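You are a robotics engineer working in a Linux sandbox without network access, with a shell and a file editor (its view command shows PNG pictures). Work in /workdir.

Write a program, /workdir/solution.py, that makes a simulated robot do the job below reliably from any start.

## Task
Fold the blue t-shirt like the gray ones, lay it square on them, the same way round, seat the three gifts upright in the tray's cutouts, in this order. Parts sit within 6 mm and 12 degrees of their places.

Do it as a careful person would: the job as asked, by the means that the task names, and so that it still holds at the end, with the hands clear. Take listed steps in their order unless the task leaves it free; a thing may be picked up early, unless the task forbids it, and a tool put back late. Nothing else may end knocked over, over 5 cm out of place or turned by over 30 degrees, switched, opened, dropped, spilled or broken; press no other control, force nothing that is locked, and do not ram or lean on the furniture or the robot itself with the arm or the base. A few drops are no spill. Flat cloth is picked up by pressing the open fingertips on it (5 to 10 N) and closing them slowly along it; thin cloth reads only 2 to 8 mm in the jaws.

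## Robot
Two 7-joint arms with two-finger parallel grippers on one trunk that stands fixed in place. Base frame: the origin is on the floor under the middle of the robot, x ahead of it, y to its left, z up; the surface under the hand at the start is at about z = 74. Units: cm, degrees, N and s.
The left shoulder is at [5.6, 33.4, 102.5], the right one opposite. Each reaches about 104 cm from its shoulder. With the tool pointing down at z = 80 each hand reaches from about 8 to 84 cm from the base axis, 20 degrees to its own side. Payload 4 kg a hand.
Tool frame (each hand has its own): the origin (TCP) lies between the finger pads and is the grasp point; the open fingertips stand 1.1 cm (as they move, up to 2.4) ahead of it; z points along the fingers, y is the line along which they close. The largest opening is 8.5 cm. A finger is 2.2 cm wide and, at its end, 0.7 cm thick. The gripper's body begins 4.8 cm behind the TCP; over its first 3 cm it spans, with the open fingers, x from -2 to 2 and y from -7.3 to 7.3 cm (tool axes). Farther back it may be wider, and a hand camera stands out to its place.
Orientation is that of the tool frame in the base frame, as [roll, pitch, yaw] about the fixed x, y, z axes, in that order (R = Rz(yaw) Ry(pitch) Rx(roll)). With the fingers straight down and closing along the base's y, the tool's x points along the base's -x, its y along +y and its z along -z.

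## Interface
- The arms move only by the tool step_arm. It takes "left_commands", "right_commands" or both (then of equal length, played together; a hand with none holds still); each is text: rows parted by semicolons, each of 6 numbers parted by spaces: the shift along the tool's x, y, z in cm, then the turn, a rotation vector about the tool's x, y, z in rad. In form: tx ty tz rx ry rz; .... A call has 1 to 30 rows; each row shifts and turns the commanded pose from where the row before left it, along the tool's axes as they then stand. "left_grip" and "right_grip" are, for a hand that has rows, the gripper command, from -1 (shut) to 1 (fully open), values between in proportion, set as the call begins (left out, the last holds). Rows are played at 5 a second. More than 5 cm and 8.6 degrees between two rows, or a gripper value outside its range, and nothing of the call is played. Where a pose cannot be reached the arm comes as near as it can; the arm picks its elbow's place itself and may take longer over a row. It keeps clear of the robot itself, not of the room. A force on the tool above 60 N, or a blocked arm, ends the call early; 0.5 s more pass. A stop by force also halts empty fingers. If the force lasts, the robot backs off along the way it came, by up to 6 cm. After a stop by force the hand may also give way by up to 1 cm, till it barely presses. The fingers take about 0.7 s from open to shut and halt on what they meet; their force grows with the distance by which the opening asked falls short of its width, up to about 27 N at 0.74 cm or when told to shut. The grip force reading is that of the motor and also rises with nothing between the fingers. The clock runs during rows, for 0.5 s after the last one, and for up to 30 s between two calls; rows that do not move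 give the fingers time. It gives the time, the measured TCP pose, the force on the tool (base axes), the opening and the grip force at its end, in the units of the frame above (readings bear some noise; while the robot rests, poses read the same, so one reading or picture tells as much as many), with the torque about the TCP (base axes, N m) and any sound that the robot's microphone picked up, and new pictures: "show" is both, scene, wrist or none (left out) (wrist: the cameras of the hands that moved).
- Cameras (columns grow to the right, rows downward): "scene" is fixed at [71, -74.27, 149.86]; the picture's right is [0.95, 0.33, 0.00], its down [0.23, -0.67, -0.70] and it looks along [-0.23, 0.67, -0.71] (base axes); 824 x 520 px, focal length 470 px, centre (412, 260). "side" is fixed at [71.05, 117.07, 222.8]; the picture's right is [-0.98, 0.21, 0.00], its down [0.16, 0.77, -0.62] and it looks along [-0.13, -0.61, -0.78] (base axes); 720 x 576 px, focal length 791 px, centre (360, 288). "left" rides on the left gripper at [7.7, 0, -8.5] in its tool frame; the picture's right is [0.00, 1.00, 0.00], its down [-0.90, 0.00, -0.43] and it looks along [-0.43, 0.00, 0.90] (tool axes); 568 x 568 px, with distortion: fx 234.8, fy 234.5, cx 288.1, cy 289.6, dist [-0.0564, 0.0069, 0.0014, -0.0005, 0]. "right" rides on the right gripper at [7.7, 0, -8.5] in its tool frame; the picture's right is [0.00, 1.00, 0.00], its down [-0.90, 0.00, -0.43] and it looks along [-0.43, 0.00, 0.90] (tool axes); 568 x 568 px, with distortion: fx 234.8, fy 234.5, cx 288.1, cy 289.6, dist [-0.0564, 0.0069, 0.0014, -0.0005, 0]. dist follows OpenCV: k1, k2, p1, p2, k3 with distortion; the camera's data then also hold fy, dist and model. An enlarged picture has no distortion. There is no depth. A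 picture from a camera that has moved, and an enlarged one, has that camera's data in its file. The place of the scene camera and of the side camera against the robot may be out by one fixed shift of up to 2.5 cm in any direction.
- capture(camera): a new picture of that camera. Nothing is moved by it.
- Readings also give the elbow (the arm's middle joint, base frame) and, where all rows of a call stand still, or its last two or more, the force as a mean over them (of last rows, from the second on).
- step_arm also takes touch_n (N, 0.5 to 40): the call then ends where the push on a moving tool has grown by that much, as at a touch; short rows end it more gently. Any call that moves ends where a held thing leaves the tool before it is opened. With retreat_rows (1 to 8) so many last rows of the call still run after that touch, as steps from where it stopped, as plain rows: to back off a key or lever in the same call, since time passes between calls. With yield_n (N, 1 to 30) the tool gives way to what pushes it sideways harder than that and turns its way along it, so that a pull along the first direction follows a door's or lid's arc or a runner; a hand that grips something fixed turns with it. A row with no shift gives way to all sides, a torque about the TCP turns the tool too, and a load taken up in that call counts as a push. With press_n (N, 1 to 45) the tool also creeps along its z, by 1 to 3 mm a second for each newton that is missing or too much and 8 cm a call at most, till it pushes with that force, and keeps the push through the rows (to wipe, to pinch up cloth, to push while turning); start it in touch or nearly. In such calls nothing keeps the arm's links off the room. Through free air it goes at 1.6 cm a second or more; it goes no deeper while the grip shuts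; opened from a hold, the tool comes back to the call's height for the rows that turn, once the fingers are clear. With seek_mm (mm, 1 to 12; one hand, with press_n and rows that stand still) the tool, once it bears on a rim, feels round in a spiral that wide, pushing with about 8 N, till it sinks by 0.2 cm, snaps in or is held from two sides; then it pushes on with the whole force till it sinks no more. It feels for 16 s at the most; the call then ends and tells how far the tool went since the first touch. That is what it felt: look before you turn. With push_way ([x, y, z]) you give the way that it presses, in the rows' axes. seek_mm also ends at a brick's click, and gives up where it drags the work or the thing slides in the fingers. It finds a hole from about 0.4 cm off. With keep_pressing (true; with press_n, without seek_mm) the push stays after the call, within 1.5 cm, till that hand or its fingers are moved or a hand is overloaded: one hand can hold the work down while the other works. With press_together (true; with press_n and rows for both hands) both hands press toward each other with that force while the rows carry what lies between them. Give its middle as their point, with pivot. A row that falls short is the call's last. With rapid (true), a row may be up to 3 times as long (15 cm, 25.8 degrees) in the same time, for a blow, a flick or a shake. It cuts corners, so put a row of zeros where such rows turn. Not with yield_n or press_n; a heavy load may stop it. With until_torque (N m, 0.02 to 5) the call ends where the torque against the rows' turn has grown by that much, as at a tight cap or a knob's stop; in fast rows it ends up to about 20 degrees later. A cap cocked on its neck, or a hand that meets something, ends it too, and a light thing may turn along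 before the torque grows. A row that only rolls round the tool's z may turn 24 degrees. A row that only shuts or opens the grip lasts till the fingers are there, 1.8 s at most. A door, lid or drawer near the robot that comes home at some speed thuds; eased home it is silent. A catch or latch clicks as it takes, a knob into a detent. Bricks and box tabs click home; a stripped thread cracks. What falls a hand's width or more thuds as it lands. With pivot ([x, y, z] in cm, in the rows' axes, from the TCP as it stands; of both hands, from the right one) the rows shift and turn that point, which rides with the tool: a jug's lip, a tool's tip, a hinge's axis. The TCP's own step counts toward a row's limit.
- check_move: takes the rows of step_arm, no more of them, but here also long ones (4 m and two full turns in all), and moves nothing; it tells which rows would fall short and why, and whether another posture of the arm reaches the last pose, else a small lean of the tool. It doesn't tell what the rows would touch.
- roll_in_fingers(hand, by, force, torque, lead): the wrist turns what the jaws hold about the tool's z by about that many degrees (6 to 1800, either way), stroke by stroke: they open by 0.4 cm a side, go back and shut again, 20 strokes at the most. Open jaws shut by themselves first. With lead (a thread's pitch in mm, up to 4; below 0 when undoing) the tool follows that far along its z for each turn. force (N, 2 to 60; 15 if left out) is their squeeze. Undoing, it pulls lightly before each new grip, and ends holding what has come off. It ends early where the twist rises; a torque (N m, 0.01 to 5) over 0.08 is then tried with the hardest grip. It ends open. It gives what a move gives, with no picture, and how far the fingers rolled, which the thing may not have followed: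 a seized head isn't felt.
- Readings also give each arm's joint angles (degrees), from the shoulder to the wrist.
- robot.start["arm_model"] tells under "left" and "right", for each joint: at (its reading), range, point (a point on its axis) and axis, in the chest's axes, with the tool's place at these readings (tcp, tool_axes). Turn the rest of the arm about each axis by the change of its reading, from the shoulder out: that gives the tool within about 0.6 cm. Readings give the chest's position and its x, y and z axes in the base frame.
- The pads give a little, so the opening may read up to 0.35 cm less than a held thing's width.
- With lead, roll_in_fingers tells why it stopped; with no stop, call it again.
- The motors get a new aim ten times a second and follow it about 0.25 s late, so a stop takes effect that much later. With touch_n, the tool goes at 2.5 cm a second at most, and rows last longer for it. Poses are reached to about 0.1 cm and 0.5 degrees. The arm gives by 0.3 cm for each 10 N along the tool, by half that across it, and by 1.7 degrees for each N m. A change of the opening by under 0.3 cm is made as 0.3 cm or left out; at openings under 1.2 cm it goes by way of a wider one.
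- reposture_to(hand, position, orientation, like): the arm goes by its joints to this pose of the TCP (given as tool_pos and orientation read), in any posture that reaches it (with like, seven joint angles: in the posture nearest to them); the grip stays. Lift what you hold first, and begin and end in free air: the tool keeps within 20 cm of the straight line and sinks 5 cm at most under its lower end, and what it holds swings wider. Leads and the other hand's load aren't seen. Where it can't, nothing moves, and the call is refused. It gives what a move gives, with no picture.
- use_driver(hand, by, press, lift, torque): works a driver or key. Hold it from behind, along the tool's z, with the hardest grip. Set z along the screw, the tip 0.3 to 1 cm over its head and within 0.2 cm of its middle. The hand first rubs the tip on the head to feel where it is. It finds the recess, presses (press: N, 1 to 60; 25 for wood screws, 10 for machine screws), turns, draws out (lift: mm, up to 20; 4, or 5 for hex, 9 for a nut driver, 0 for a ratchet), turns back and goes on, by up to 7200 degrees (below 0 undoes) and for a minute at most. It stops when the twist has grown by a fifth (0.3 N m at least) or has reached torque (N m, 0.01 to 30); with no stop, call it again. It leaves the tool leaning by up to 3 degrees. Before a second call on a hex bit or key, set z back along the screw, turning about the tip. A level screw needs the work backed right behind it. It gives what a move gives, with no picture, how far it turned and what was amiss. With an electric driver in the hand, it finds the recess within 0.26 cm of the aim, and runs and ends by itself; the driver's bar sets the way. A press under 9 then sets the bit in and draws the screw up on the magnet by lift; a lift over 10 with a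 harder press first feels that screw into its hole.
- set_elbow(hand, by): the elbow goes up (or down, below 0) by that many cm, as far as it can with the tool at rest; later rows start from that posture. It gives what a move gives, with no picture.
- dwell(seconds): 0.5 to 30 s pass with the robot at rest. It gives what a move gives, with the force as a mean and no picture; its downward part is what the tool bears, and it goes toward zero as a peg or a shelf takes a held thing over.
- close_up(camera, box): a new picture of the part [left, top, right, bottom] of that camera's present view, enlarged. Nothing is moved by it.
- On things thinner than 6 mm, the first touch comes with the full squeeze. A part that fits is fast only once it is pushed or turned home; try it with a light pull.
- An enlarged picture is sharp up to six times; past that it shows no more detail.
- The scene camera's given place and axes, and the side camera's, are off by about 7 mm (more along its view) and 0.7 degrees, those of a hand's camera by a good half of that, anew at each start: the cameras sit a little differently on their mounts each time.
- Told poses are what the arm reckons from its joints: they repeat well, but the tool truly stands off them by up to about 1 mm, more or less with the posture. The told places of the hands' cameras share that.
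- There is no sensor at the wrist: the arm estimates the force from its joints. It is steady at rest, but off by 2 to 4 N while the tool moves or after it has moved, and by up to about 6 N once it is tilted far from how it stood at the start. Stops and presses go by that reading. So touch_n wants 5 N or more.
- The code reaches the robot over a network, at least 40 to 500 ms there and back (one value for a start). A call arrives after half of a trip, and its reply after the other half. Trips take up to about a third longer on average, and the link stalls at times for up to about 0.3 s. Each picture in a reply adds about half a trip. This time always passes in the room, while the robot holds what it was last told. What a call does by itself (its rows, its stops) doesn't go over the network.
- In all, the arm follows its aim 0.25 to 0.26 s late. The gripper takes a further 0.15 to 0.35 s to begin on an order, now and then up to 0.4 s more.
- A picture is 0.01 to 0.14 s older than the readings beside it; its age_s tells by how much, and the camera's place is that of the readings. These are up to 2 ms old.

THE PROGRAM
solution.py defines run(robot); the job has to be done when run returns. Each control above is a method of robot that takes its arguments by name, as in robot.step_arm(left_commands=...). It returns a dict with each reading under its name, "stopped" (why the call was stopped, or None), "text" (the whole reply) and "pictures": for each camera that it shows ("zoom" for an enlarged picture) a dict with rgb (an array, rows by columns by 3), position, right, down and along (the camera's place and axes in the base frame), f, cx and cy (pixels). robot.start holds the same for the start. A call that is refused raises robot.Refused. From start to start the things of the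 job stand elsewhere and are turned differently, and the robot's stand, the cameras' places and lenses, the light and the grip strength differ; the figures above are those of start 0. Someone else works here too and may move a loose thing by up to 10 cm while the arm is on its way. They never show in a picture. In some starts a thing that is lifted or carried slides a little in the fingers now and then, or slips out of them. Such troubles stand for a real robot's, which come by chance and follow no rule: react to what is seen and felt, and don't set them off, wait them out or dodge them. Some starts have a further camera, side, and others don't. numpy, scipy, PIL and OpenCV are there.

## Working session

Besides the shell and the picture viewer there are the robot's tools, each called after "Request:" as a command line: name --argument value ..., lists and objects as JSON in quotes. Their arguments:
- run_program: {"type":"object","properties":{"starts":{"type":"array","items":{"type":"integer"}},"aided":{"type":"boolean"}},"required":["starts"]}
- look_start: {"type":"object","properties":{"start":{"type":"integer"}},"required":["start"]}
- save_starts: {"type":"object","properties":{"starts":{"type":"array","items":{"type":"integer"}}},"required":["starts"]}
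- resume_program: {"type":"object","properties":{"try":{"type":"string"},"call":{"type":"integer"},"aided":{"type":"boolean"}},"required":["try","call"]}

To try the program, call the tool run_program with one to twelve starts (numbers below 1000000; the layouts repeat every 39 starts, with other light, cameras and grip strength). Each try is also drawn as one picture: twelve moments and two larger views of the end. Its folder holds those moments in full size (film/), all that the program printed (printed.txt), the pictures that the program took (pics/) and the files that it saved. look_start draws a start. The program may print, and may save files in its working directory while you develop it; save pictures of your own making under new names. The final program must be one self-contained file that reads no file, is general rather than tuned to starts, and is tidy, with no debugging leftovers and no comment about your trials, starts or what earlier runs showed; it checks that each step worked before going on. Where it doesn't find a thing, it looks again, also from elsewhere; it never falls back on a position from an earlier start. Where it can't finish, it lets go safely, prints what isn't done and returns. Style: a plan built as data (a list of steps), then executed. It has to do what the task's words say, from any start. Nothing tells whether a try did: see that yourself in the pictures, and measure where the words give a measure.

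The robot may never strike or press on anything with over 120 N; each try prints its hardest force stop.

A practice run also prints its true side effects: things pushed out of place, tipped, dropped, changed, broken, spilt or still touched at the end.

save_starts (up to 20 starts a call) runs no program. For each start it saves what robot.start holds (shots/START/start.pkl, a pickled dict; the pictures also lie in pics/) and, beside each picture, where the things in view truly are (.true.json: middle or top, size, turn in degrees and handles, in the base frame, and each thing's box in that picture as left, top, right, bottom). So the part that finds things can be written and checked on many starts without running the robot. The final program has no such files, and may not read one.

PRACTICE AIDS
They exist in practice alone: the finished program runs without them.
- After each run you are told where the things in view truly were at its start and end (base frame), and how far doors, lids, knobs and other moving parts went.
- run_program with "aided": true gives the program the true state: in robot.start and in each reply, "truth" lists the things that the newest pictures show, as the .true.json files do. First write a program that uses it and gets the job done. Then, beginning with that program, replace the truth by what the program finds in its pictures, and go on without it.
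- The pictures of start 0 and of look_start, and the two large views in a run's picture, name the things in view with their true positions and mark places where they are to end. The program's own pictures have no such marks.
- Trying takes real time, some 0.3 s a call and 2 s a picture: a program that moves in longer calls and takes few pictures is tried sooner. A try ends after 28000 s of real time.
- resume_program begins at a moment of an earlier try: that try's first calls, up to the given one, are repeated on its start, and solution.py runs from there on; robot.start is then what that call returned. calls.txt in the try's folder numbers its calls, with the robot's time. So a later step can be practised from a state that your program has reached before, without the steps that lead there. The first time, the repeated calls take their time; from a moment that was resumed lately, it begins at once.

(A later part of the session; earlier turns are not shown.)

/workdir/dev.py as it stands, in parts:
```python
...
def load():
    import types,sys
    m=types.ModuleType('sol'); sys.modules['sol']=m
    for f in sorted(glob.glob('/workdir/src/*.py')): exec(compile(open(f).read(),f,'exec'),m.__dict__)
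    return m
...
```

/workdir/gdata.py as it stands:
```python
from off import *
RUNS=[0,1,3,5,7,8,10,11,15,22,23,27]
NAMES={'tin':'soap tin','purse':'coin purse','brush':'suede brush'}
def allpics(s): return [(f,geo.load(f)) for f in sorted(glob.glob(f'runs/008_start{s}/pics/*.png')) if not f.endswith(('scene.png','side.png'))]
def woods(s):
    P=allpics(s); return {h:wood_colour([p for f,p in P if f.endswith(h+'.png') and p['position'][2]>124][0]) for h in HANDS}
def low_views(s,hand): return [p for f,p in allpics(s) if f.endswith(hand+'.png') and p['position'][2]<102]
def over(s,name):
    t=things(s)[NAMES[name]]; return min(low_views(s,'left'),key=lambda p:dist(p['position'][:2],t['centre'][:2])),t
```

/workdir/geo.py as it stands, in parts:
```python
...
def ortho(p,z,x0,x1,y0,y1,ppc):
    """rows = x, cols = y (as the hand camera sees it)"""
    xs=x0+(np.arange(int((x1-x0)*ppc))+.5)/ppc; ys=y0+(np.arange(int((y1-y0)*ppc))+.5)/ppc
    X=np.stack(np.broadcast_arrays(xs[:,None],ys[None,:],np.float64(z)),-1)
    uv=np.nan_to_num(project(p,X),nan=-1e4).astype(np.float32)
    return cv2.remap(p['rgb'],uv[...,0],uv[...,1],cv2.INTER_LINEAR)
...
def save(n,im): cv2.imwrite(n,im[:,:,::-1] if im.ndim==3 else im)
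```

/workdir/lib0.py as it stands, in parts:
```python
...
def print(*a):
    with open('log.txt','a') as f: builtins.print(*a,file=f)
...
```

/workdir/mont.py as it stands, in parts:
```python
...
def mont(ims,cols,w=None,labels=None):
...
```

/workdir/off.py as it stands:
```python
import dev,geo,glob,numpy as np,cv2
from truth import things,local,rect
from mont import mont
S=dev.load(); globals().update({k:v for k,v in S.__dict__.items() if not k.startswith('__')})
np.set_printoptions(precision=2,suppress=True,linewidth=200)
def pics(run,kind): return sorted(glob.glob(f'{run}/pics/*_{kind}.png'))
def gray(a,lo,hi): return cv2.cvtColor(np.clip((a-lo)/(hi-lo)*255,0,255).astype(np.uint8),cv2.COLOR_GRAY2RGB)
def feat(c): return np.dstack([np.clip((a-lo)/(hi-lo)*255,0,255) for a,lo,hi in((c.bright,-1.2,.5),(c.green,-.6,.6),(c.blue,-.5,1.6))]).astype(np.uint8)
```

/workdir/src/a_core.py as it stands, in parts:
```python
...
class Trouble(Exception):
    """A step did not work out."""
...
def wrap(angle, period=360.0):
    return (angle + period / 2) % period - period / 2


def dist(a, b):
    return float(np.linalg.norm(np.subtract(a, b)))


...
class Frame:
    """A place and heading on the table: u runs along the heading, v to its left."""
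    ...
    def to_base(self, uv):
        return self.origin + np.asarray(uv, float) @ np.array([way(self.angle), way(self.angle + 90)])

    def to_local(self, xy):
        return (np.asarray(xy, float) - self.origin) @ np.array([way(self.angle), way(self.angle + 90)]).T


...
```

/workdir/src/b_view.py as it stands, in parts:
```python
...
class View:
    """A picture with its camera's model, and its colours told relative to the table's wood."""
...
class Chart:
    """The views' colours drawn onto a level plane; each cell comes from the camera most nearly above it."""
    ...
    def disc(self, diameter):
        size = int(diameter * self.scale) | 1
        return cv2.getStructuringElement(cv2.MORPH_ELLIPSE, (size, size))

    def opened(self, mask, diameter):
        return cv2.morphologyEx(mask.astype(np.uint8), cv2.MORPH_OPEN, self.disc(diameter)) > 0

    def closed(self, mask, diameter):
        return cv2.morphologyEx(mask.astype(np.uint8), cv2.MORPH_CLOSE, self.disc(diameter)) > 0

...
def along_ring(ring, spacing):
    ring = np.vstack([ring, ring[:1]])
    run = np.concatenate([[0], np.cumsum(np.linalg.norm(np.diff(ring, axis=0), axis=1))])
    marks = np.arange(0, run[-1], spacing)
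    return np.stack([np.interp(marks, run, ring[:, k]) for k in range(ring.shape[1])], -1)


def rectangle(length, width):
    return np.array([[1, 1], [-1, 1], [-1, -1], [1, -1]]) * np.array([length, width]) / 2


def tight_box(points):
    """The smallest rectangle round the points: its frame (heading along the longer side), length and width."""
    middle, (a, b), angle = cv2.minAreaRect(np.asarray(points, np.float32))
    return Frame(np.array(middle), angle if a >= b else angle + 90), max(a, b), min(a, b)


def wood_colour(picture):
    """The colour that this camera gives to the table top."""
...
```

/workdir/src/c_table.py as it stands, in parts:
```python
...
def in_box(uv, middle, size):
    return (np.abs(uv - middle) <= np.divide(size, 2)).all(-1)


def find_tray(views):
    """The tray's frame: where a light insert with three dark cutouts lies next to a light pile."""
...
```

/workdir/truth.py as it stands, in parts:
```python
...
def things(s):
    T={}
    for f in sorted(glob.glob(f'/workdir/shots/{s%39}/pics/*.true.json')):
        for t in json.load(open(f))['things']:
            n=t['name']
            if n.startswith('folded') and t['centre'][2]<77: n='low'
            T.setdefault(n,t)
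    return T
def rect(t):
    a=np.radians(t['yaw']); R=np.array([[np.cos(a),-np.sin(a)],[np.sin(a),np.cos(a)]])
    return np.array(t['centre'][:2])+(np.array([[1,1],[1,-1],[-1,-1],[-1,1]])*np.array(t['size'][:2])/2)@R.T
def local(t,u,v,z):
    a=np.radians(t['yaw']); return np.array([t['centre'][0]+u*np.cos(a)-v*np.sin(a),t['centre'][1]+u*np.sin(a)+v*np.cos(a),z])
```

View /workdir/v/a.png

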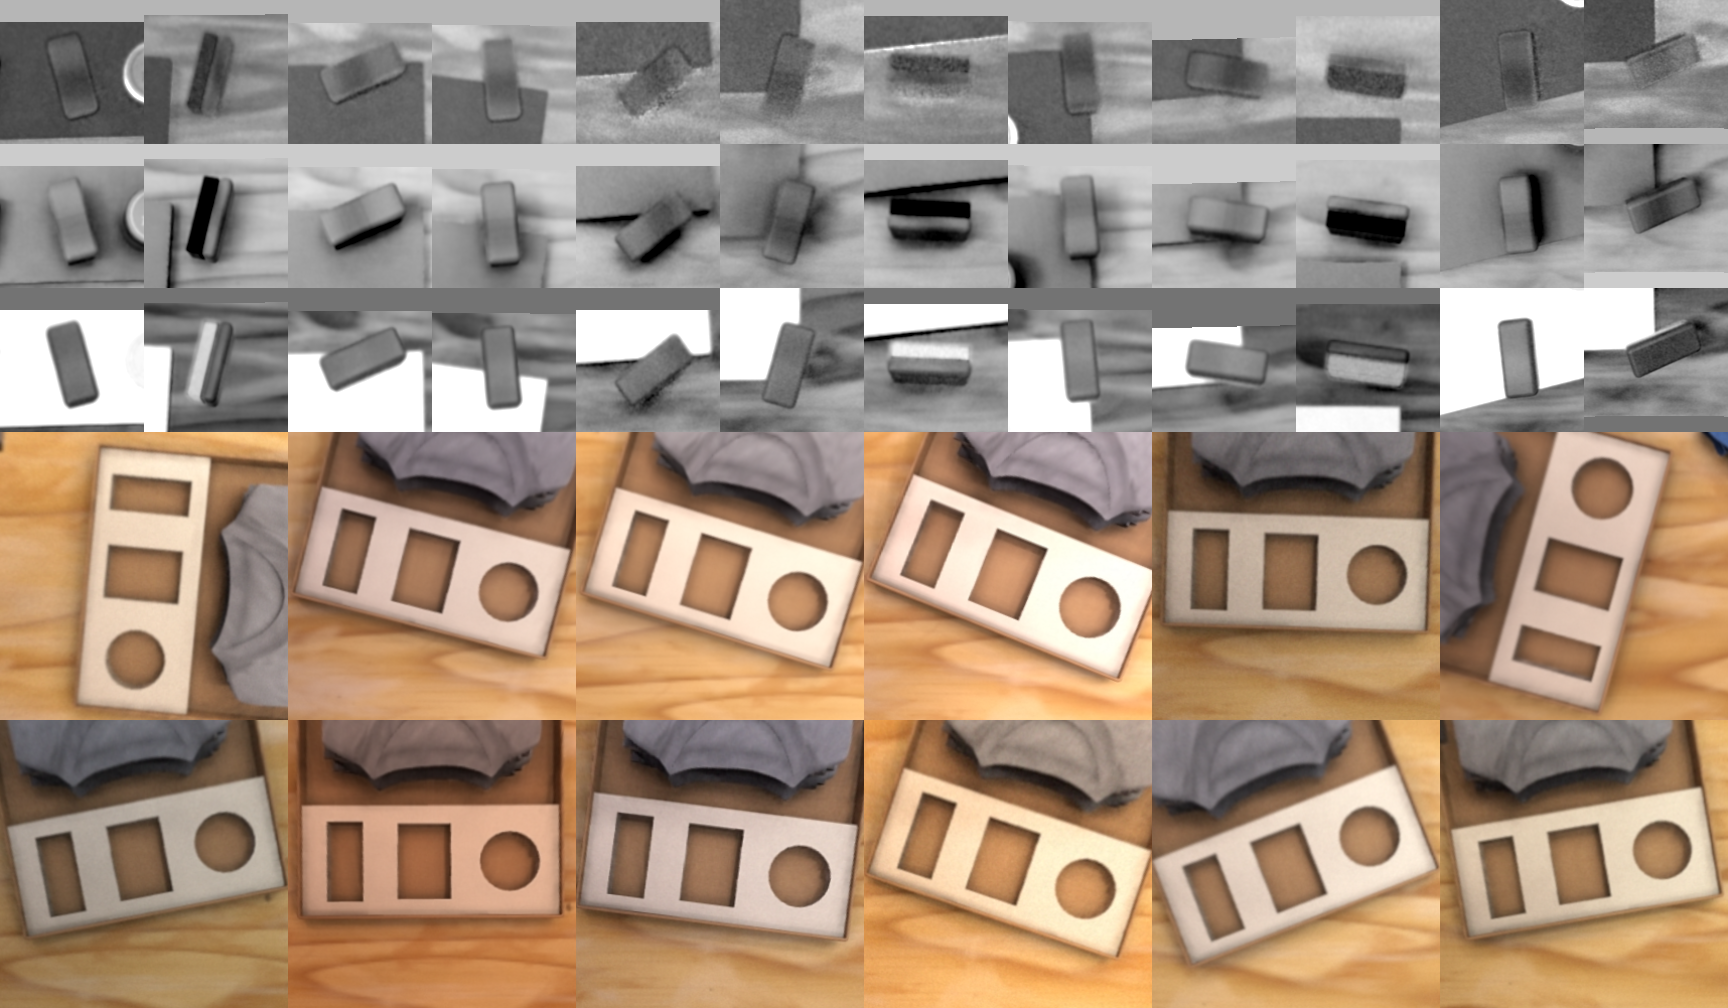

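```bash
cd /workdir; python3 - <<'E'
from gdata import *
import pickle
def span(h,xy,z=78): return np.linalg.norm(at(xy,z+31)-SHOULDER[h])
rows=[]
for s in range(39):
    T=things(s); tr=T['gift tray']
    cs=[local(tr,-v,12.3,0)[:2] for u,v in CUTOUT_MIDDLES.values()]
    gs=[np.array(T[n]['centre'][:2]) for n in NAMES.values()]
    from scipy.spatial.distance import cdist
    R=[along_ring(rect(T[n]),.2) if 'tin' not in n else np.array(T[n]['centre'][:2])+2.6*np.array([way(a) for a in range(0,360,10)]) for n in NAMES.values()]
    gap=min(cdist(R[i],R[j]).min() for i,j in combinations(range(3),2))
    print(s,'cut R',[round(span('right',c)) for c in cs],cs[1].round(0),'L',round(min(span('left',c) for c in cs)),'gift L',[round(span('left',g)) for g in gs],'gap %.1f'%gap, 'x',[round(g[0]) for g in gs],'y',[round(g[1]) for g in gs])
E
```

```text
0 cut R [64, 57, 50] [ 62. -37.] L 85 gift L [56, 55, 55] gap 2.7 x [60, 60, 60] y [48, 31, 41]
1 cut R [62, 61, 61] [ 65. -47.] L 95 gift L [52, 52, 49] gap 3.7 x [58, 56, 52] y [32, 22, 47]
2 cut R [58, 58, 58] [ 63. -39.] L 87 gift L [47, 45, 53] gap 3.1 x [50, 50, 59] y [50, 37, 35]
3 cut R [53, 50, 48] [ 56. -31.] L 77 gift L [59, 48, 42] gap 5.6 x [64, 54, 44] y [42, 35, 50]
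4 cut R [66, 64, 64] [ 67. -15.] L 73 gift L [56, 55, 45] gap 3.8 x [54, 59, 50] y [60, 47, 41]
5 cut R [60, 56, 53] [ 62. -29.] L 81 gift L [38, 49, 42] gap 6.3 x [43, 55, 44] y [34, 36, 50]
6 cut R [61, 62, 64] [ 67. -24.] L 77 gift L [46, 62, 63] gap 2.7 x [50, 67, 66] y [42, 41, 49]
7 cut R [62, 61, 61] [ 67. -32.] L 84 gift L [42, 51, 64] gap 6.6 x [47, 56, 69] y [39, 30, 44]
8 cut R [59, 65, 70] [65. -7.] L 64 gift L [59, 50, 61] gap 3.7 x [64, 50, 61] y [43, 56, 58]
9 cut R [58, 55, 54] [ 60. -27.] L 76 gift L [53, 41, 39] gap 5.8 x [59, 46, 42] y [34, 35, 46]
10 cut R [55, 54, 54] [ 59. -23.] L 71 gift L [39, 54, 62] gap 7.1 x [41, 59, 66] y [48, 36, 49]
11 cut R [53, 52, 53] [ 58. -35.] L 80 gift L [44, 38, 40] gap 4.7 x [50, 43, 44] y [36, 27, 44]
12 cut R [63, 59, 55] [ 63. -24.] L 79 gift L [63, 47, 63] gap 4.3 x [67, 49, 65] y [47, 52, 56]
13 cut R [61, 60, 60] [ 65. -38.] L 88 gift L [51, 58, 48] gap 4.9 x [56, 63, 51] y [38, 31, 48]
14 cut R [61, 59, 58] [ 64. -24.] L 77 gift L [41, 49, 57] gap 9.3 x [46, 51, 62] y [36, 52, 42]
15 cut R [73, 70, 68] [ 74. -18.] L 81 gift L [58, 57, 71] gap 5.4 x [59, 61, 69] y [56, 45, 65]
16 cut R [55, 56, 58] [ 62. -32.] L 79 gift L [40, 58, 53] gap 10.4 x [43, 63, 58] y [44, 26, 43]
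17 cut R [63, 64, 66] [ 69. -22.] L 77 gift L [50, 63, 66] gap 8.8 x [54, 68, 68] y [45, 38, 55]
18 cut R [62, 59, 56] [ 63. -21.] L 75 gift L [49, 56, 41] gap 4.1 x [50, 60, 45] y [52, 46, 43]
19 cut R [53, 51, 49] [ 56. -29.] L 75 gift L [40, 47, 57] gap 1.9 x [46, 52, 63] y [38, 38, 35]
20 cut R [63, 62, 63] [ 68. -27.] L 80 gift L [62, 54, 66] gap 4.7 x [65, 55, 71] y [50, 54, 38]
21 cut R [59, 58, 58] [ 63. -33.] L 82 gift L [45, 61, 57] gap 6.4 x [50, 66, 62] y [41, 29, 42]
22 cut R [71, 68, 65] [ 73. -25.] L 86 gift L [56, 67, 48] gap 7.3 x [60, 72, 50] y [45, 39, 51]
23 cut R [71, 71, 71] [ 73. -10.] L 73 gift L [63, 60, 68] gap 3.8 x [61, 64, 69] y [64, 43, 58]
24 cut R [62, 63, 64] [ 68. -39.] L 90 gift L [49, 45, 56] gap 1.8 x [52, 50, 61] y [48, 41, 42]
25 cut R [56, 55, 56] [ 61. -31.] L 78 gift L [43, 54, 55] gap 5.4 x [48, 60, 60] y [28, 26, 41]
26 cut R [68, 68, 68] [ 73. -28.] L 85 gift L [70, 49, 59] gap 3.8 x [72, 54, 64] y [55, 41, 42]
27 cut R [62, 61, 60] [ 64. -16.] L 70 gift L [53, 49, 61] gap 4.8 x [52, 52, 61] y [58, 48, 58]
28 cut R [65, 62, 61] [ 66. -19.] L 75 gift L [47, 48, 57] gap 3.0 x [47, 51, 53] y [56, 47, 65]
29 cut R [55, 52, 51] [ 58. -34.] L 81 gift L [40, 55, 49] gap 6.2 x [44, 60, 51] y [42, 39, 51]
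30 cut R [53, 53, 53] [ 58. -31.] L 77 gift L [49, 61, 40] gap 7.8 x [52, 65, 45] y [48, 49, 30]
31 cut R [60, 58, 57] [ 63. -29.] L 80 gift L [44, 57, 64] gap 2.0 x [47, 57, 65] y [49, 57, 57]
32 cut R [56, 54, 53] [ 59. -28.] L 76 gift L [58, 38, 46] gap 8.5 x [63, 43, 46] y [38, 38, 54]
33 cut R [54, 53, 54] [ 58. -28.] L 75 gift L [61, 59, 39] gap 6.5 x [63, 64, 43] y [55, 42, 42]
34 cut R [71, 68, 66] [ 73. -24.] L 85 gift L [69, 65, 56] gap 4.0 x [72, 70, 61] y [53, 37, 43]
35 cut R [57, 55, 54] [ 60. -25.] L 74 gift L [52, 47, 58] gap 4.0 x [56, 52, 63] y [48, 36, 39]
36 cut R [60, 59, 59] [ 65. -36.] L 86 gift L [44, 60, 64] gap 11.6 x [49, 66, 67] y [38, 31, 50]
37 cut R [55, 53, 52] [ 58. -37.] L 83 gift L [39, 49, 58] gap 7.3 x [44, 51, 63] y [39, 50, 38]
38 cut R [69, 66, 64] [ 72. -35.] L 92 gift L [52, 66, 66] gap 9.2 x [58, 71, 72] y [34, 46, 31]
```

```bash
cd /workdir; cat > src/d_things.py <<'E'
# ---------------------------------------------------------------- seeing the gifts and their cutouts

@dataclass
class Gift:
    name: str
    length: float
    width: float
    height: float
    period: float           # a turn by this much leaves it looking the same
    frame: Frame = None     # where it was last seen: heading to the purse's flap, or with a lying brush's top on the right
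    upright: bool = True

    def outline(self):
        if self.length == self.width:
            return self.frame.to_base([self.width / 2 * way(angle) for angle in range(0, 360, 10)])
        return self.frame.to_base(along_ring(rectangle(self.length, self.width), 0.3))


def all_gifts():
    return {gift.name: gift for gift in (Gift("tin", 5.2, 5.2, 2.6, 1.0), Gift("purse", 6.6, 4.6, 2.2, 360.0),
                                         Gift("brush", 7.0, 3.0, 2.7, 180.0))}


def find_coloured(chart, allowed, gift):
    """The frame of the green tin or of the red purse."""
    colour = chart.green > 0.16 if gift.name == "tin" else chart.green < -0.42
    patches = chart.patches(chart.opened(ndimage.binary_fill_holes(chart.closed(colour, 0.7)), 1.5) & allowed, 12)
    boxes = [(tight_box(chart.outline(patch, 0.1)), patch) for patch in patches]
    boxes = [(abs(length - gift.length) + abs(width - gift.width), frame, patch) for (frame, length, width), patch in boxes]
    miss, frame, patch = min(boxes, key=lambda box: box[0], default=(np.inf, None, None))
    if miss > 4.0:
        raise Trouble(f"the {gift.name} is not in view")
    if gift.name == "tin":
        return Frame(chart.xy[patch].mean(0), 0.0)
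    trim = patch & (chart.green > np.percentile(chart.green[ndimage.binary_erosion(patch, chart.disc(0.8))], 97))
    trim &= ndimage.binary_erosion(patch, chart.disc(0.8))
    flap = frame.to_local(chart.xy[trim])[:, 0].sum()
    return Frame(frame.origin, frame.angle + (180 if flap < 0 else 0))


def find_brush(chart, allowed, gift, angles):
    """The frame of the brown rectangle of the brush's size whose four edges are all sharp."""
    brown = ((chart.blue < 0.4) & (np.abs(chart.green) < 0.3)) | (chart.bright < -1.2)
    allowed = allowed & ndimage.binary_erosion(chart.closed(brown, 0.7) & chart.seen, chart.disc(1.8))
    slopes = np.array([np.gradient(layer) for layer in (chart.bright, chart.blue)]) * chart.scale
    size = int(4.6 * chart.scale)
    cells = (np.stack(np.indices((2 * size + 1,) * 2), -1) - size) / chart.scale
    blur, best = max(0.2, 1.3 / chart.scale), (0.0, None)
    for angle in angles:
        score = allowed.astype(np.float32)
        for normal, half, run in ((angle, gift.length / 2, 1.1), (angle + 90, gift.width / 2 - 0.05, 2.9)):
            edges = np.minimum(np.hypot(*np.tensordot(way(normal), slopes, (0, 1))), 0.3 / blur).astype(np.float32)
            u, v = np.moveaxis(Frame(np.zeros(2), normal).to_local(cells), -1, 0)
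            for side in (half, -half):
                line, band = (np.exp(-((u - side) / spread) ** 2) * (np.abs(v) < run) for spread in (blur, 3 * blur))
                kernel = (line / line.sum() - 0.7 * band / band.sum()) * blur
                score *= np.maximum(cv2.filter2D(edges, -1, kernel.astype(np.float32)), 0) ** 0.25
        cell = np.unravel_index(score.argmax(), score.shape)
        best = max(best, (score[cell], Frame(chart.xy[cell], angle)), key=lambda entry: entry[0])
    if best[0] < BRUSH_EDGES:
        raise Trouble("the brush is not in view")
    return best[1]


def find_gift(views, gift, tray):
    """Where the gift lies on the whole table, roughly; the pile's print and the empty cutouts are left out."""
    chart = Chart(views, TABLE + gift.height + 0.4, (22, -70), (90, 80), 5)
    uv = tray.to_local(chart.xy)
    if gift.name == "brush":
        empty = np.any([in_box(uv, middle, (2.0, 2.0)) for middle in CUTOUT_MIDDLES.values()], 0)
        gift.frame = find_brush(chart, ~empty & ~in_box(uv, PILE_MIDDLE, (30.0, 27.0)), gift, range(0, 180, 9))
    else:
        gift.frame = find_coloured(chart, ~in_box(uv, PILE_MIDDLE, (16.0, 17.0)), gift)


def measure_gift(view, gift):
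    """Measures the gift in a view from straight above it."""
    middle = gift.frame.origin
    chart = Chart([view], TABLE + gift.height, middle - 8, middle + 8, 14)
    if gift.name != "brush":
        gift.frame = find_coloured(chart, chart.seen, gift)
        return
    near = np.linalg.norm(chart.xy - middle, axis=-1) < 4
    angle = find_brush(chart, near, gift, range(0, 180, 6)).angle
    frame = find_brush(chart, near, gift, np.arange(angle - 4, angle + 5))
    uv = frame.to_local(chart.xy)
    halves = [np.mean(chart.bright[in_box(uv, (0, v), (5.0, 0.7))] < -1.25) for v in (0.75, -0.75)]
    gift.upright = max(halves) < 0.6
    gift.frame = Frame(frame.origin, frame.angle + (180 if halves[1] > halves[0] else 0))


def measure_cutout(view, place):
    """The box round what is darker than the insert at this place: its frame, length and width."""
    chart = Chart([view], INSERT_TOP, place.origin - 7, place.origin + 7, 16)
    uv = place.to_local(chart.xy)
    light = np.percentile(chart.bright[in_box(uv, (0, 0), (10.0, 9.0))], 85)
    darker = ndimage.binary_fill_holes(chart.bright < light - 0.33) if False else chart.bright < light - 0.33
    for patch in chart.patches(chart.opened(darker, 0.4), 12):
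        frame, length, width = tight_box(chart.outline(patch, 0.1))
        if dist(frame.origin, place.origin) < 3 and length < 9.5:
            if length - width < 1:
                return Frame(chart.xy[ndimage.binary_fill_holes(patch)].mean(0), place.angle), length, width
            return Frame(frame.origin, place.angle + wrap(frame.angle - place.angle, 180)), length, width
    raise Trouble("a cutout is not in view")


BRUSH_EDGES = 0.0
E
sed -i 's/darker = ndimage.binary_fill_holes(chart.bright < light - 0.33) if False else chart.bright < light - 0.33/darker = chart.bright < light - 0.33/' src/d_things.py
cat > t4.py <<'E'
from gdata import *
import time,re
import inspect
# expose brush score
src=open('src/d_things.py').read().replace('    if best[0] < BRUSH_EDGES:','    SC.append(best[0])\n    if best[0] < BRUSH_EDGES:')
S.SC=[]; exec(src,S.__dict__)
for r in sorted(glob.glob('runs/0[01][0-9]_start*')):
    if int(r[5:8])<8: continue
    s=int(r.split('start')[1]); T=things(s)
    P=[(f,geo.load(f)) for f in sorted(glob.glob(r+'/pics/00[3-7]_*.png')) if f.endswith(('left.png','right.png'))]
    try: V=[[View(p,wood_colour(p)) for f,p in P if f.endswith(h+'.png') and p['position'][2]>122][0] for h in HANDS]
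    except IndexError: continue
    tray=find_tray(V); o=r[5:]
    for n,g in S.all_gifts().items():
        t=T[NAMES[n]]; t0=time.time()
        try: S.find_gift(V,g,tray); o+=f" | {n} {dist(g.frame.origin,t['centre'][:2]):.1f}"+(f" a{wrap(g.frame.angle-t['yaw']-90,g.period):.0f}" if n!='tin' else '')
        except Trouble as e: o+=f' | {e}'
    o+=f' sc {S.SC[-1]:.3f} {time.time()-t0:.1f}s'
    # best distractor
    ch=Chart(V,TABLE+3.1,(22,-70),(90,80),5); uv=tray.to_local(ch.xy)
    al=~np.any([in_box(uv,m,(2.,2.)) for m in CUTOUT_MIDDLES.values()],0)&~in_box(uv,PILE_MIDDLE,(30.,27.))&(np.linalg.norm(ch.xy-t['centre'][:2],axis=-1)>5)
    f=S.find_brush(ch,al,g,range(0,180,9)); print(o,f'other {S.SC[-1]:.3f}',f.origin.round(),tray.to_local(f.origin).round())
E
python3 t4.py
```

```text
008_start0 | tin 0.6 | purse 0.6 a0 | brush 0.5 a3 sc 0.139 2.9s other 0.117 [ 79. -57.] [31. 18.]
008_start1 | tin 0.4 | purse 0.3 a2 | brush 0.8 a-4 sc 0.077 2.5s other 0.072 [ 63. -52.] [12. -6.]
008_start10 | tin 0.6 | purse 0.5 a-1 | brush 102.8 a3 sc 0.110 2.4s other 0.110 [ 68. -54.] [ 16. -33.]
008_start11 | the tin is not in view | purse 0.3 a-0 | brush 110.9 a84 sc 0.107 4.0s other 0.107 [ 68. -64.] [ 23. -29.]
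008_start15 | tin 0.4 | purse 0.1 a-1 | brush 110.2 a9 sc 0.107 3.4s other 0.107 [ 80. -45.] [ 21. -27.]
008_start22 | tin 0.1 | purse 0.5 a1 | brush 109.5 a7 sc 0.095 2.6s other 0.095 [ 81. -54.] [ 29. -25.]
008_start23 | tin 0.6 | purse 0.3 a-4 | brush 0.5 a3 sc 0.125 3.3s other 0.076 [31. 19.] [-17.  41.]
008_start27 | tin 0.2 | purse 0.2 a1 | brush 0.5 a0 sc 0.088 3.0s other 0.087 [ 68. -49.] [ 12. -33.]
008_start3 | tin 0.2 | purse 0.4 a1 | brush 107.2 a-42 sc 0.082 3.1s other 0.082 [ 75. -53.] [ 38. -16.]
008_start5 | tin 0.9 | purse 0.6 a0 | brush 108.6 a66 sc 0.091 3.1s other 0.091 [ 75. -54.] [ 34. -19.]
008_start7 | the tin is not in view | purse 0.8 a-0 | brush 103.1 a-38 sc 0.104 2.6s other 0.104 [ 73. -59.] [ 19. -27.]
008_start8 | tin 1.0 | purse 0.9 a-2 | brush 11.3 a-11 sc 0.088 2.0s other 0.088 [50. 55.] [67. 29.]
009_start102 | tin 0.4 | purse 0.5 a1 | brush 0.2 a-4 sc 0.134 2.3s other 0.088 [ 78. -57.] [ 22. -18.]
009_start141 | tin 0.7 | purse 0.5 a-1 | brush 0.4 a-4 sc 0.134 2.3s other 0.106 [ 79. -58.] [ 23. -19.]
009_start180 | tin 0.8 | purse 0.6 a1 | brush 0.5 a-4 sc 0.130 2.3s other 0.102 [ 79. -58.] [ 22. -19.]
009_start219 | tin 0.4 | purse 0.3 a-1 | brush 0.4 a-4 sc 0.144 2.1s other 0.110 [ 79. -57.] [ 23. -19.]
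009_start24 | tin 0.7 | purse 0.6 a-1 | brush 0.7 a-4 sc 0.138 2.3s other 0.104 [ 78. -57.] [ 23. -18.]
009_start63 | tin 0.4 | purse 0.2 a-0 | brush 0.2 a-4 sc 0.133 3.0s other 0.098 [ 79. -57.] [ 23. -19.]
010_start0 | tin 0.6 | purse 0.5 a-0 | brush 0.5 a3 sc 0.143 2.7s other 0.104 [ 78. -57.] [31. 18.]
010_start1 | tin 0.5 | purse 0.4 a-1 | brush 1.0 a5 sc 0.082 4.3s other 0.078 [ 78. -61.] [ 29. -11.]
010_start10 | tin 0.5 | purse 0.5 a-3 | brush 102.8 a3 sc 0.109 2.9s other 0.109 [ 68. -54.] [ 16. -33.]
010_start11 | the tin is not in view | purse 0.3 a-2 | brush 110.9 a84 sc 0.104 2.5s other 0.104 [ 68. -64.] [ 23. -29.]
010_start23 | tin 0.7 | purse 0.4 a-3 | brush 0.5 a3 sc 0.128 2.3s other 0.077 [ 74. -18.] [10. -8.]
010_start3 | tin 0.2 | purse 0.3 a2 | brush 105.5 a84 sc 0.085 2.1s other 0.085 [ 73. -52.] [ 36. -15.]
011_start39 | tin 0.9 | purse 0.6 a0 | brush 0.5 a3 sc 0.136 2.2s other 0.107 [ 78. -57.] [30. 18.]
011_start42 | tin 0.5 | purse 0.5 a-1 | brush 106.9 a-42 sc 0.090 3.0s other 0.090 [ 75. -53.] [ 38. -16.]
011_start44 | tin 0.4 | purse 0.2 a-0 | brush 107.8 a-6 sc 0.108 2.4s other 0.108 [ 78. -52.] [ 35. -16.]
011_start49 | tin 0.4 | purse 0.4 a-1 | brush 103.2 a3 sc 0.108 2.7s other 0.108 [ 69. -54.] [ 16. -33.]
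011_start50 | the tin is not in view | purse 0.8 a-0 | brush 110.9 a84 sc 0.102 2.9s other 0.102 [ 68. -64.] [ 23. -29.]
011_start62 | tin 0.5 | purse 0.4 a-4 | brush 0.7 a3 sc 0.118 2.6s other 0.083 [ 74. -18.] [11. -8.]
013_start101 | tin 0.8 | purse 0.7 a-3 | brush 0.8 a3 sc 0.120 3.3s other 0.081 [ 74. -17.] [11. -7.]
013_start78 | tin 0.5 | purse 0.3 a1 | brush 0.3 a3 sc 0.144 2.3s other 0.111 [ 78. -57.] [30. 18.]
013_start80 | tin 0.3 | purse 0.3 a1 | brush 0.2 a0 sc 0.116 2.3s other 0.094 [ 75. -57.] [ 26. -16.]
013_start81 | tin 0.5 | purse 0.4 a-1 | brush 107.6 a-42 sc 0.096 2.4s other 0.096 [ 75. -53.] [ 38. -16.]
013_start83 | tin 0.5 | purse 0.1 a-2 | brush 107.2 a-69 sc 0.089 2.3s other 0.089 [ 72. -53.] [ 31. -19.]
013_start86 | tin 0.5 | purse 0.6 a-1 | brush 67.6 a88 sc 0.131 2.4s other 0.131 [71. -9.] [11. -7.]
```

```bash
cd /workdir; python3 - <<'E'
from gdata import *
ims=[]
for s in (11,3,8,7):
    r=f'runs/008_start{s}'
    P=[(f,geo.load(f)) for f in sorted(glob.glob(r+'/pics/00[3-7]_*.png')) if f.endswith(('left.png','right.png'))]
    ps=[[p for f,p in P if f.endswith(h+'.png') and p['position'][2]>122][0] for h in HANDS]
    a=np.hstack([geo.ortho(ps[1],77,22,90,-70,0,5),geo.ortho(ps[0],77,22,90,0,80,5)])
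    ims.append(a)
    V=[View(p,wood_colour(p)) for p in ps]; ch=Chart(V,77,(22,-70),(90,80),5)
    t=things(s)['soap tin']; m=np.linalg.norm(ch.xy-t['centre'][:2],axis=-1)<2.3
    print(s,'tin green',np.percentile(ch.green[m],[10,50,90]),'blue',np.percentile(ch.blue[m],[10,50,90]),'bright',np.percentile(ch.bright[m],[10,50,90]))
    t=things(s)['suede brush']; m=np.linalg.norm(ch.xy-t['centre'][:2],axis=-1)<1.2
    print(s,'brush green',np.percentile(ch.green[m],[10,50,90]),'blue',np.percentile(ch.blue[m],[10,50,90]),'bright',np.percentile(ch.bright[m],[10,50,90]))
geo.save('v/a.png',np.vstack([np.hstack(ims[:2]),np.hstack(ims[2:])]))
E
```

```text
11 tin green [0.06 0.11 0.17] blue [0.63 0.68 0.71] bright [-0.37 -0.22 -0.06]
11 brush green [-0.15 -0.13 -0.1 ] blue [0.04 0.07 0.09] bright [-0.49 -0.41 -0.32]
3 tin green [0.16 0.26 0.38] blue [0.5  0.59 0.66] bright [-0.58 -0.45 -0.24]
3 brush green [-0.12 -0.12 -0.1 ] blue [0.02 0.02 0.03] bright [-0.43 -0.41 -0.35]
8 tin green [-0.08  0.22  0.33] blue [0.53 0.62 0.85] bright [-0.7  -0.5  -0.28]
8 brush green [-0.12 -0.09 -0.08] blue [-0.1  -0.08 -0.01] bright [-0.6  -0.49 -0.39]
7 tin green [0.09 0.15 0.21] blue [0.44 0.62 0.66] bright [-0.48 -0.31 -0.17]
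7 brush green [-0.13 -0.1  -0.07] blue [-0.18 -0.14 -0.04] bright [-0.91 -0.71 -0.59]
```

View /workdir/v/a.png

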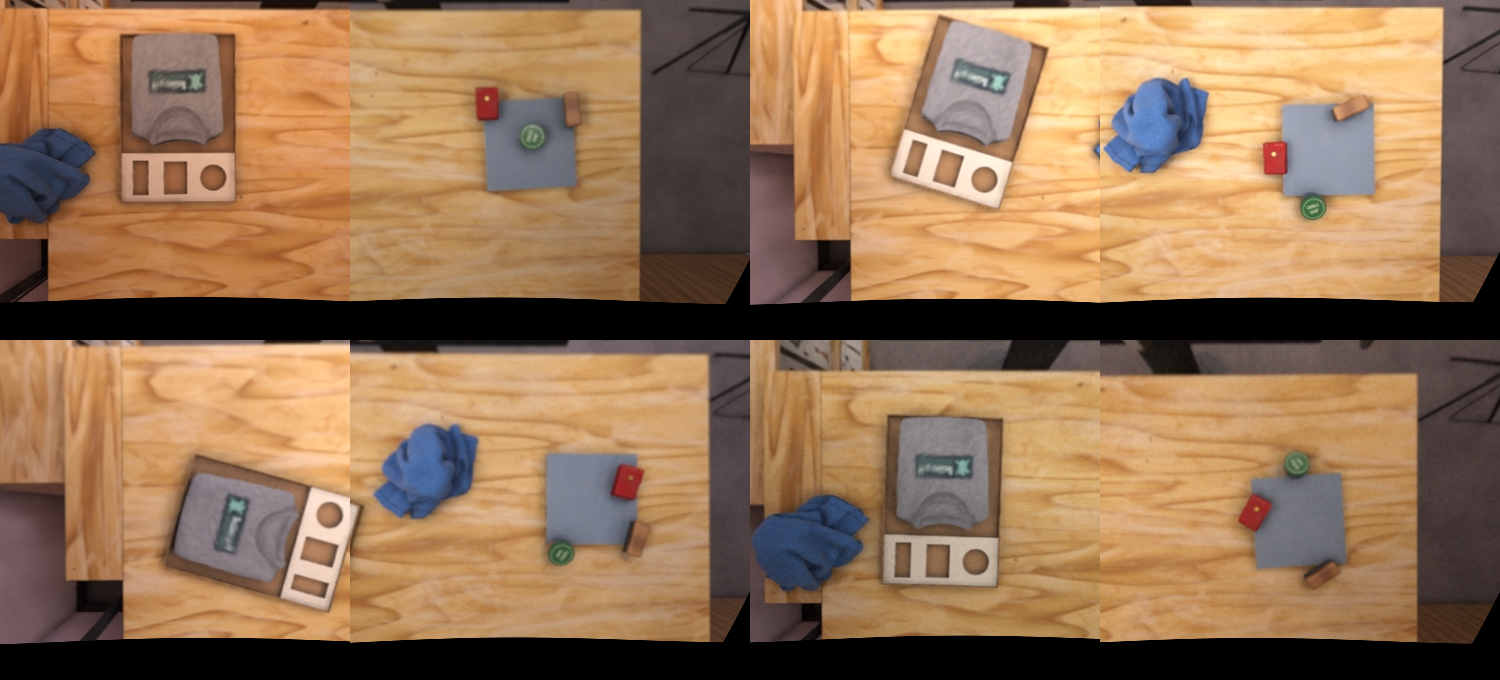

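```bash
cd /workdir; python3 - <<'E'
import re
p='src/d_things.py'; s=open(p).read()
s=s.replace('''    colour = chart.green > 0.16 if gift.name == "tin" else chart.green < -0.42
''','''    green = (chart.green + 0.25 * chart.blue > 0.21) & (chart.blue > 0.2) & (chart.blue < SHIRT_BLUE)
    colour = green if gift.name == "tin" else chart.green < -0.42
''')
a=s.index('def find_gift'); b=s.index('def measure_gift')
s=s[:a]+'''def find_gift(views, gift, tray):
    """Where the gift lies on the whole table, roughly; the pile's print and the cutouts would mislead."""
    chart = Chart(views, TABLE + gift.height + 0.4, (22, -70), (90, 80), 5)
    uv = tray.to_local(chart.xy)
    light = chart.opened((chart.bright > -0.8) & (np.abs(chart.green) < 0.28) & chart.seen, 3)
    table = chart.closed(chart.patches(light, 0)[0], 9)
    if gift.name == "brush":
        dull = ndimage.gaussian_filter(chart.bright + 2 * chart.green, 0.5 * chart.scale) < -0.35
        gift.frame = find_brush(chart, table & dull & ~in_box(uv, (0, 0), np.add(TRAY_SIZE, 2)), gift, range(0, 180, 9))
    else:
        gift.frame = find_coloured(chart, table & ~in_box(uv, PILE_MIDDLE, (16.0, 17.0)), gift)


'''+s[b:]
open(p,'w').write(s)
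t=open('t4.py').read()
t=t[:t.index('    # best distractor')]+'''    fb=S.find_brush
    S.find_brush=lambda ch,al,g,an: fb(ch,al&(np.linalg.norm(ch.xy-t['centre'][:2],axis=-1)>5),g,an)
    S.find_gift(V,g,tray); S.find_brush=fb
    print(o,f'other {S.SC[-1]:.3f}',g.frame.origin.round() if g.frame else '')
'''
open('t4.py','w').write(t.replace("if int(r[5:8])<8: continue","if int(r[5:8]) not in (8,11,13): continue"))
E
python3 t4.py
cat > t5.py <<'E'
from gdata import *
src=open('src/d_things.py').read().replace('    if best[0] < BRUSH_EDGES:','    SC.append(best[0])\n    if best[0] < BRUSH_EDGES:')
S.SC=[]; exec(src,S.__dict__); ims=[]
for s in RUNS:
    W=woods(s); o=str(s)
    for n,g in S.all_gifts().items():
        p,t=over(s,n); c=np.array(t['centre'][:2]); g.frame=Frame(c+[1,-1],0); v=View(p,W['left'])
        S.measure_gift(v,g); o+=f" | {n} {(g.frame.origin-c).round(1)} a{wrap(g.frame.angle-t['yaw']-90,g.period):.0f}"
        im=geo.ortho(p,74+g.height,c[0]-6,c[0]+6,c[1]-6,c[1]+6,12).copy()
        for q in g.outline(): cv2.circle(im,tuple(((q-c+6)*12)[::-1].astype(int)),0,(0,255,255),1)
        cv2.circle(im,tuple(((g.frame.to_base([2.5,0] if n!='brush' else [0,-1])-c+6)*12)[::-1].astype(int)),3,(0,255,255),1); ims.append(im[:,:,::-1])
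    o+=f' up {g.upright} {S.SC[-1]:.3f}'
    g.frame=Frame(c+[8*(1 if c[0]<55 else -1),0],0)
    try: S.measure_gift(v,g); o+=f' none {S.SC[-1]:.3f}'
    except Exception as e: o+=' none -'
    T=things(s)['gift tray']; v=View(low_views(s,'right')[0],W['right'])
    for n,(a,b) in CUTOUT_MIDDLES.items():
        c=local(T,-b,a,0)[:2]; f,l,w=S.measure_cutout(v,Frame(c+[.5,.5],T['yaw']+90)); o+=f" {l:.1f}x{w:.1f} a{wrap(f.angle-T['yaw']-90):.1f}"
    print(o)
order=[i for k in range(3) for i in range(k,len(ims),3)]
cv2.imwrite('v/a.png',mont([ims[i] for i in order],12,144))
E
python3 t5.py
```

```text
008_start0 | tin 0.6 | purse 0.6 a0 | brush 0.5 a3 sc 0.139 2.5s other 0.057 [ 74. -59.]
008_start1 | tin 0.5 | purse 0.3 a2 | brush 0.8 a-4 sc 0.077 2.1s other 0.063 [ 73. -63.]
008_start10 | tin 0.5 | purse 0.5 a-1 | brush 1.0 a3 sc 0.083 1.9s other 0.059 [57. 35.]
008_start11 | tin 0.1 | purse 0.3 a-0 | brush 110.9 a84 sc 0.107 1.8s other 0.107 [ 68. -64.]
008_start15 | tin 0.4 | purse 0.1 a-1 | brush 0.4 a0 sc 0.070 2.3s other 0.060 [ 63. -53.]
008_start22 | tin 0.1 | purse 0.5 a1 | brush 25.3 a61 sc 0.084 2.2s other 0.084 [71. 38.]
008_start23 | tin 0.8 | purse 0.3 a-4 | brush 0.5 a3 sc 0.125 2.1s other 0.060 [67. 45.]
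008_start27 | tin 0.3 | purse 0.2 a1 | brush 0.5 a0 sc 0.088 2.1s other 0.081 [51. 49.]
008_start3 | tin 0.2 | purse 0.4 a1 | brush 0.6 a3 sc 0.066 2.3s other 0.055 [ 69. -53.]
008_start5 | tin 0.9 | purse 0.6 a0 | brush 0.7 a-6 sc 0.079 2.5s other 0.059 [ 69. -54.]
008_start7 | tin 0.5 | purse 0.8 a-0 | brush 0.6 a-2 sc 0.079 2.6s other 0.052 [ 72. -55.]
008_start8 | tin 0.9 | purse 0.9 a-2 | brush 11.3 a-11 sc 0.088 2.7s other 0.088 [50. 55.]
011_start39 | tin 0.7 | purse 0.6 a0 | brush 0.5 a3 sc 0.136 2.3s other 0.096 [61. 33.]
011_start42 | tin 0.5 | purse 0.5 a-1 | brush 20.2 a75 sc 0.061 2.8s other 0.061 [58. 35.]
011_start44 | tin 0.3 | purse 0.2 a-0 | brush 0.1 a3 sc 0.094 2.4s other 0.066 [ 69. -55.]
011_start49 | tin 0.4 | purse 0.4 a-1 | brush 1.1 a3 sc 0.091 2.5s other 0.061 [57. 35.]
011_start50 | tin 0.7 | purse 0.8 a-0 | brush 110.9 a84 sc 0.102 2.4s other 0.102 [ 68. -64.]
011_start62 | tin 0.6 | purse 0.4 a-4 | brush 0.7 a3 sc 0.118 2.4s other 0.060 [67. 45.]
013_start101 | tin 0.7 | purse 0.7 a-3 | brush 0.8 a3 sc 0.120 2.3s other 0.060 [ 78. -45.]
013_start78 | tin 0.3 | purse 0.3 a1 | brush 0.3 a3 sc 0.144 2.3s other 0.064 [ 74. -58.]
013_start80 | tin 0.2 | purse 0.3 a1 | brush 0.2 a0 sc 0.116 2.3s other 0.087 [51. 37.]
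013_start81 | tin 0.5 | purse 0.4 a-1 | brush 0.3 a3 sc 0.072 2.3s other 0.056 [58. 34.]
013_start83 | tin 0.4 | purse 0.1 a-2 | brush 0.3 a3 sc 0.089 2.3s other 0.050 [ 69. -54.]
013_start86 | tin 0.4 | purse 0.6 a-1 | brush 11.1 a25 sc 0.086 2.1s other 0.086 [50. 55.]
0 | tin [ 0.1 -0.2] a0 | purse [ 0.5 -0.2] a-180 | brush [-0.1 -0.1] a0 up True 0.149 none - 5.2x5.2 a0.0 6.8x4.8 a0.6 7.2x3.2 a0.7
1 | tin [-0.1 -0.5] a0 | purse [ 0.2 -0.5] a3 | brush [ 0.1 -0.5] a1 up False 0.093 none 0.036 5.3x5.3 a0.0 6.8x4.8 a0.8 7.2x3.3 a0.6
3 | tin [-0.1  0.1] a0 | purse [0.7 0.1] a1 | brush [-0.6  0.1] a-1 up True 0.114 none - 5.4x5.3 a0.0 6.8x4.8 a-0.0 7.2x3.2 a0.0
5 | tin [ 0.3 -0.7] a0 | purse [ 0.5 -0.4] a-1 | brush [ 0.2 -0.4] a0 up True 0.107 none 0.018 5.5x5.4 a0.0 7.0x5.0 a-0.1 7.4x3.4 a-0.3
7 | tin [0.3 0.4] a0 | purse [0.3 0.5] a-0 | brush [0.3 0.4] a0 up True 0.118 none - 5.4x5.4 a0.0 7.0x4.9 a0.2 7.4x3.3 a0.7
8 | tin [ 0.6 -0.3] a0 | purse [ 0.7 -0.5] a2 | brush [ 0.4 -0.4] a2 up True 0.098 none 0.062 5.5x5.5 a0.0 7.1x5.0 a0.1 7.5x3.3 a0.6
10 | tin [ 0.1 -0.6] a0 | purse [-0.1 -0.4] a1 | brush [-1.4 -0.6] a4 up False 0.086 none - 5.4x5.4 a0.0 6.9x4.9 a-0.0 7.3x3.3 a-0.1
11 | tin [-0.4  0. ] a0 | purse [0.6 0.1] a0 | brush [-0.4 -0.1] a-2 up True 0.112 none 0.033 5.3x5.3 a0.0 6.8x4.9 a0.0 7.3x3.3 a0.0
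15 | tin [-0.2  0.3] a0 | purse [-0.2  0.5] a-1 | brush [-0.3  0.1] a1 up True 0.111 none - 5.5x5.5 a0.0 7.1x5.1 a-0.1 7.5x3.4 a-0.2
22 | tin [-0.1 -0.2] a0 | purse [ 0.3 -0.7] a178 | brush [ 0.2 -0.1] a2 up False 0.080 none 0.035 5.4x5.4 a0.0 6.9x4.9 a0.2 7.3x3.3 a0.3
23 | tin [ 0.2 -0. ] a0 | purse [0.6 0.1] a1 | brush [0.  0.2] a0 up True 0.123 none - 5.4x5.4 a0.0 6.9x4.9 a-0.9 7.3x3.3 a-0.7
27 | tin [-0.3  0.6] a0 | purse [0.5 0.6] a-180 | brush [-0.5  0.6] a7 up True 0.069 none 0.066 5.2x5.2 a0.0 6.7x4.8 a-0.8 7.1x3.2 a-0.1
```

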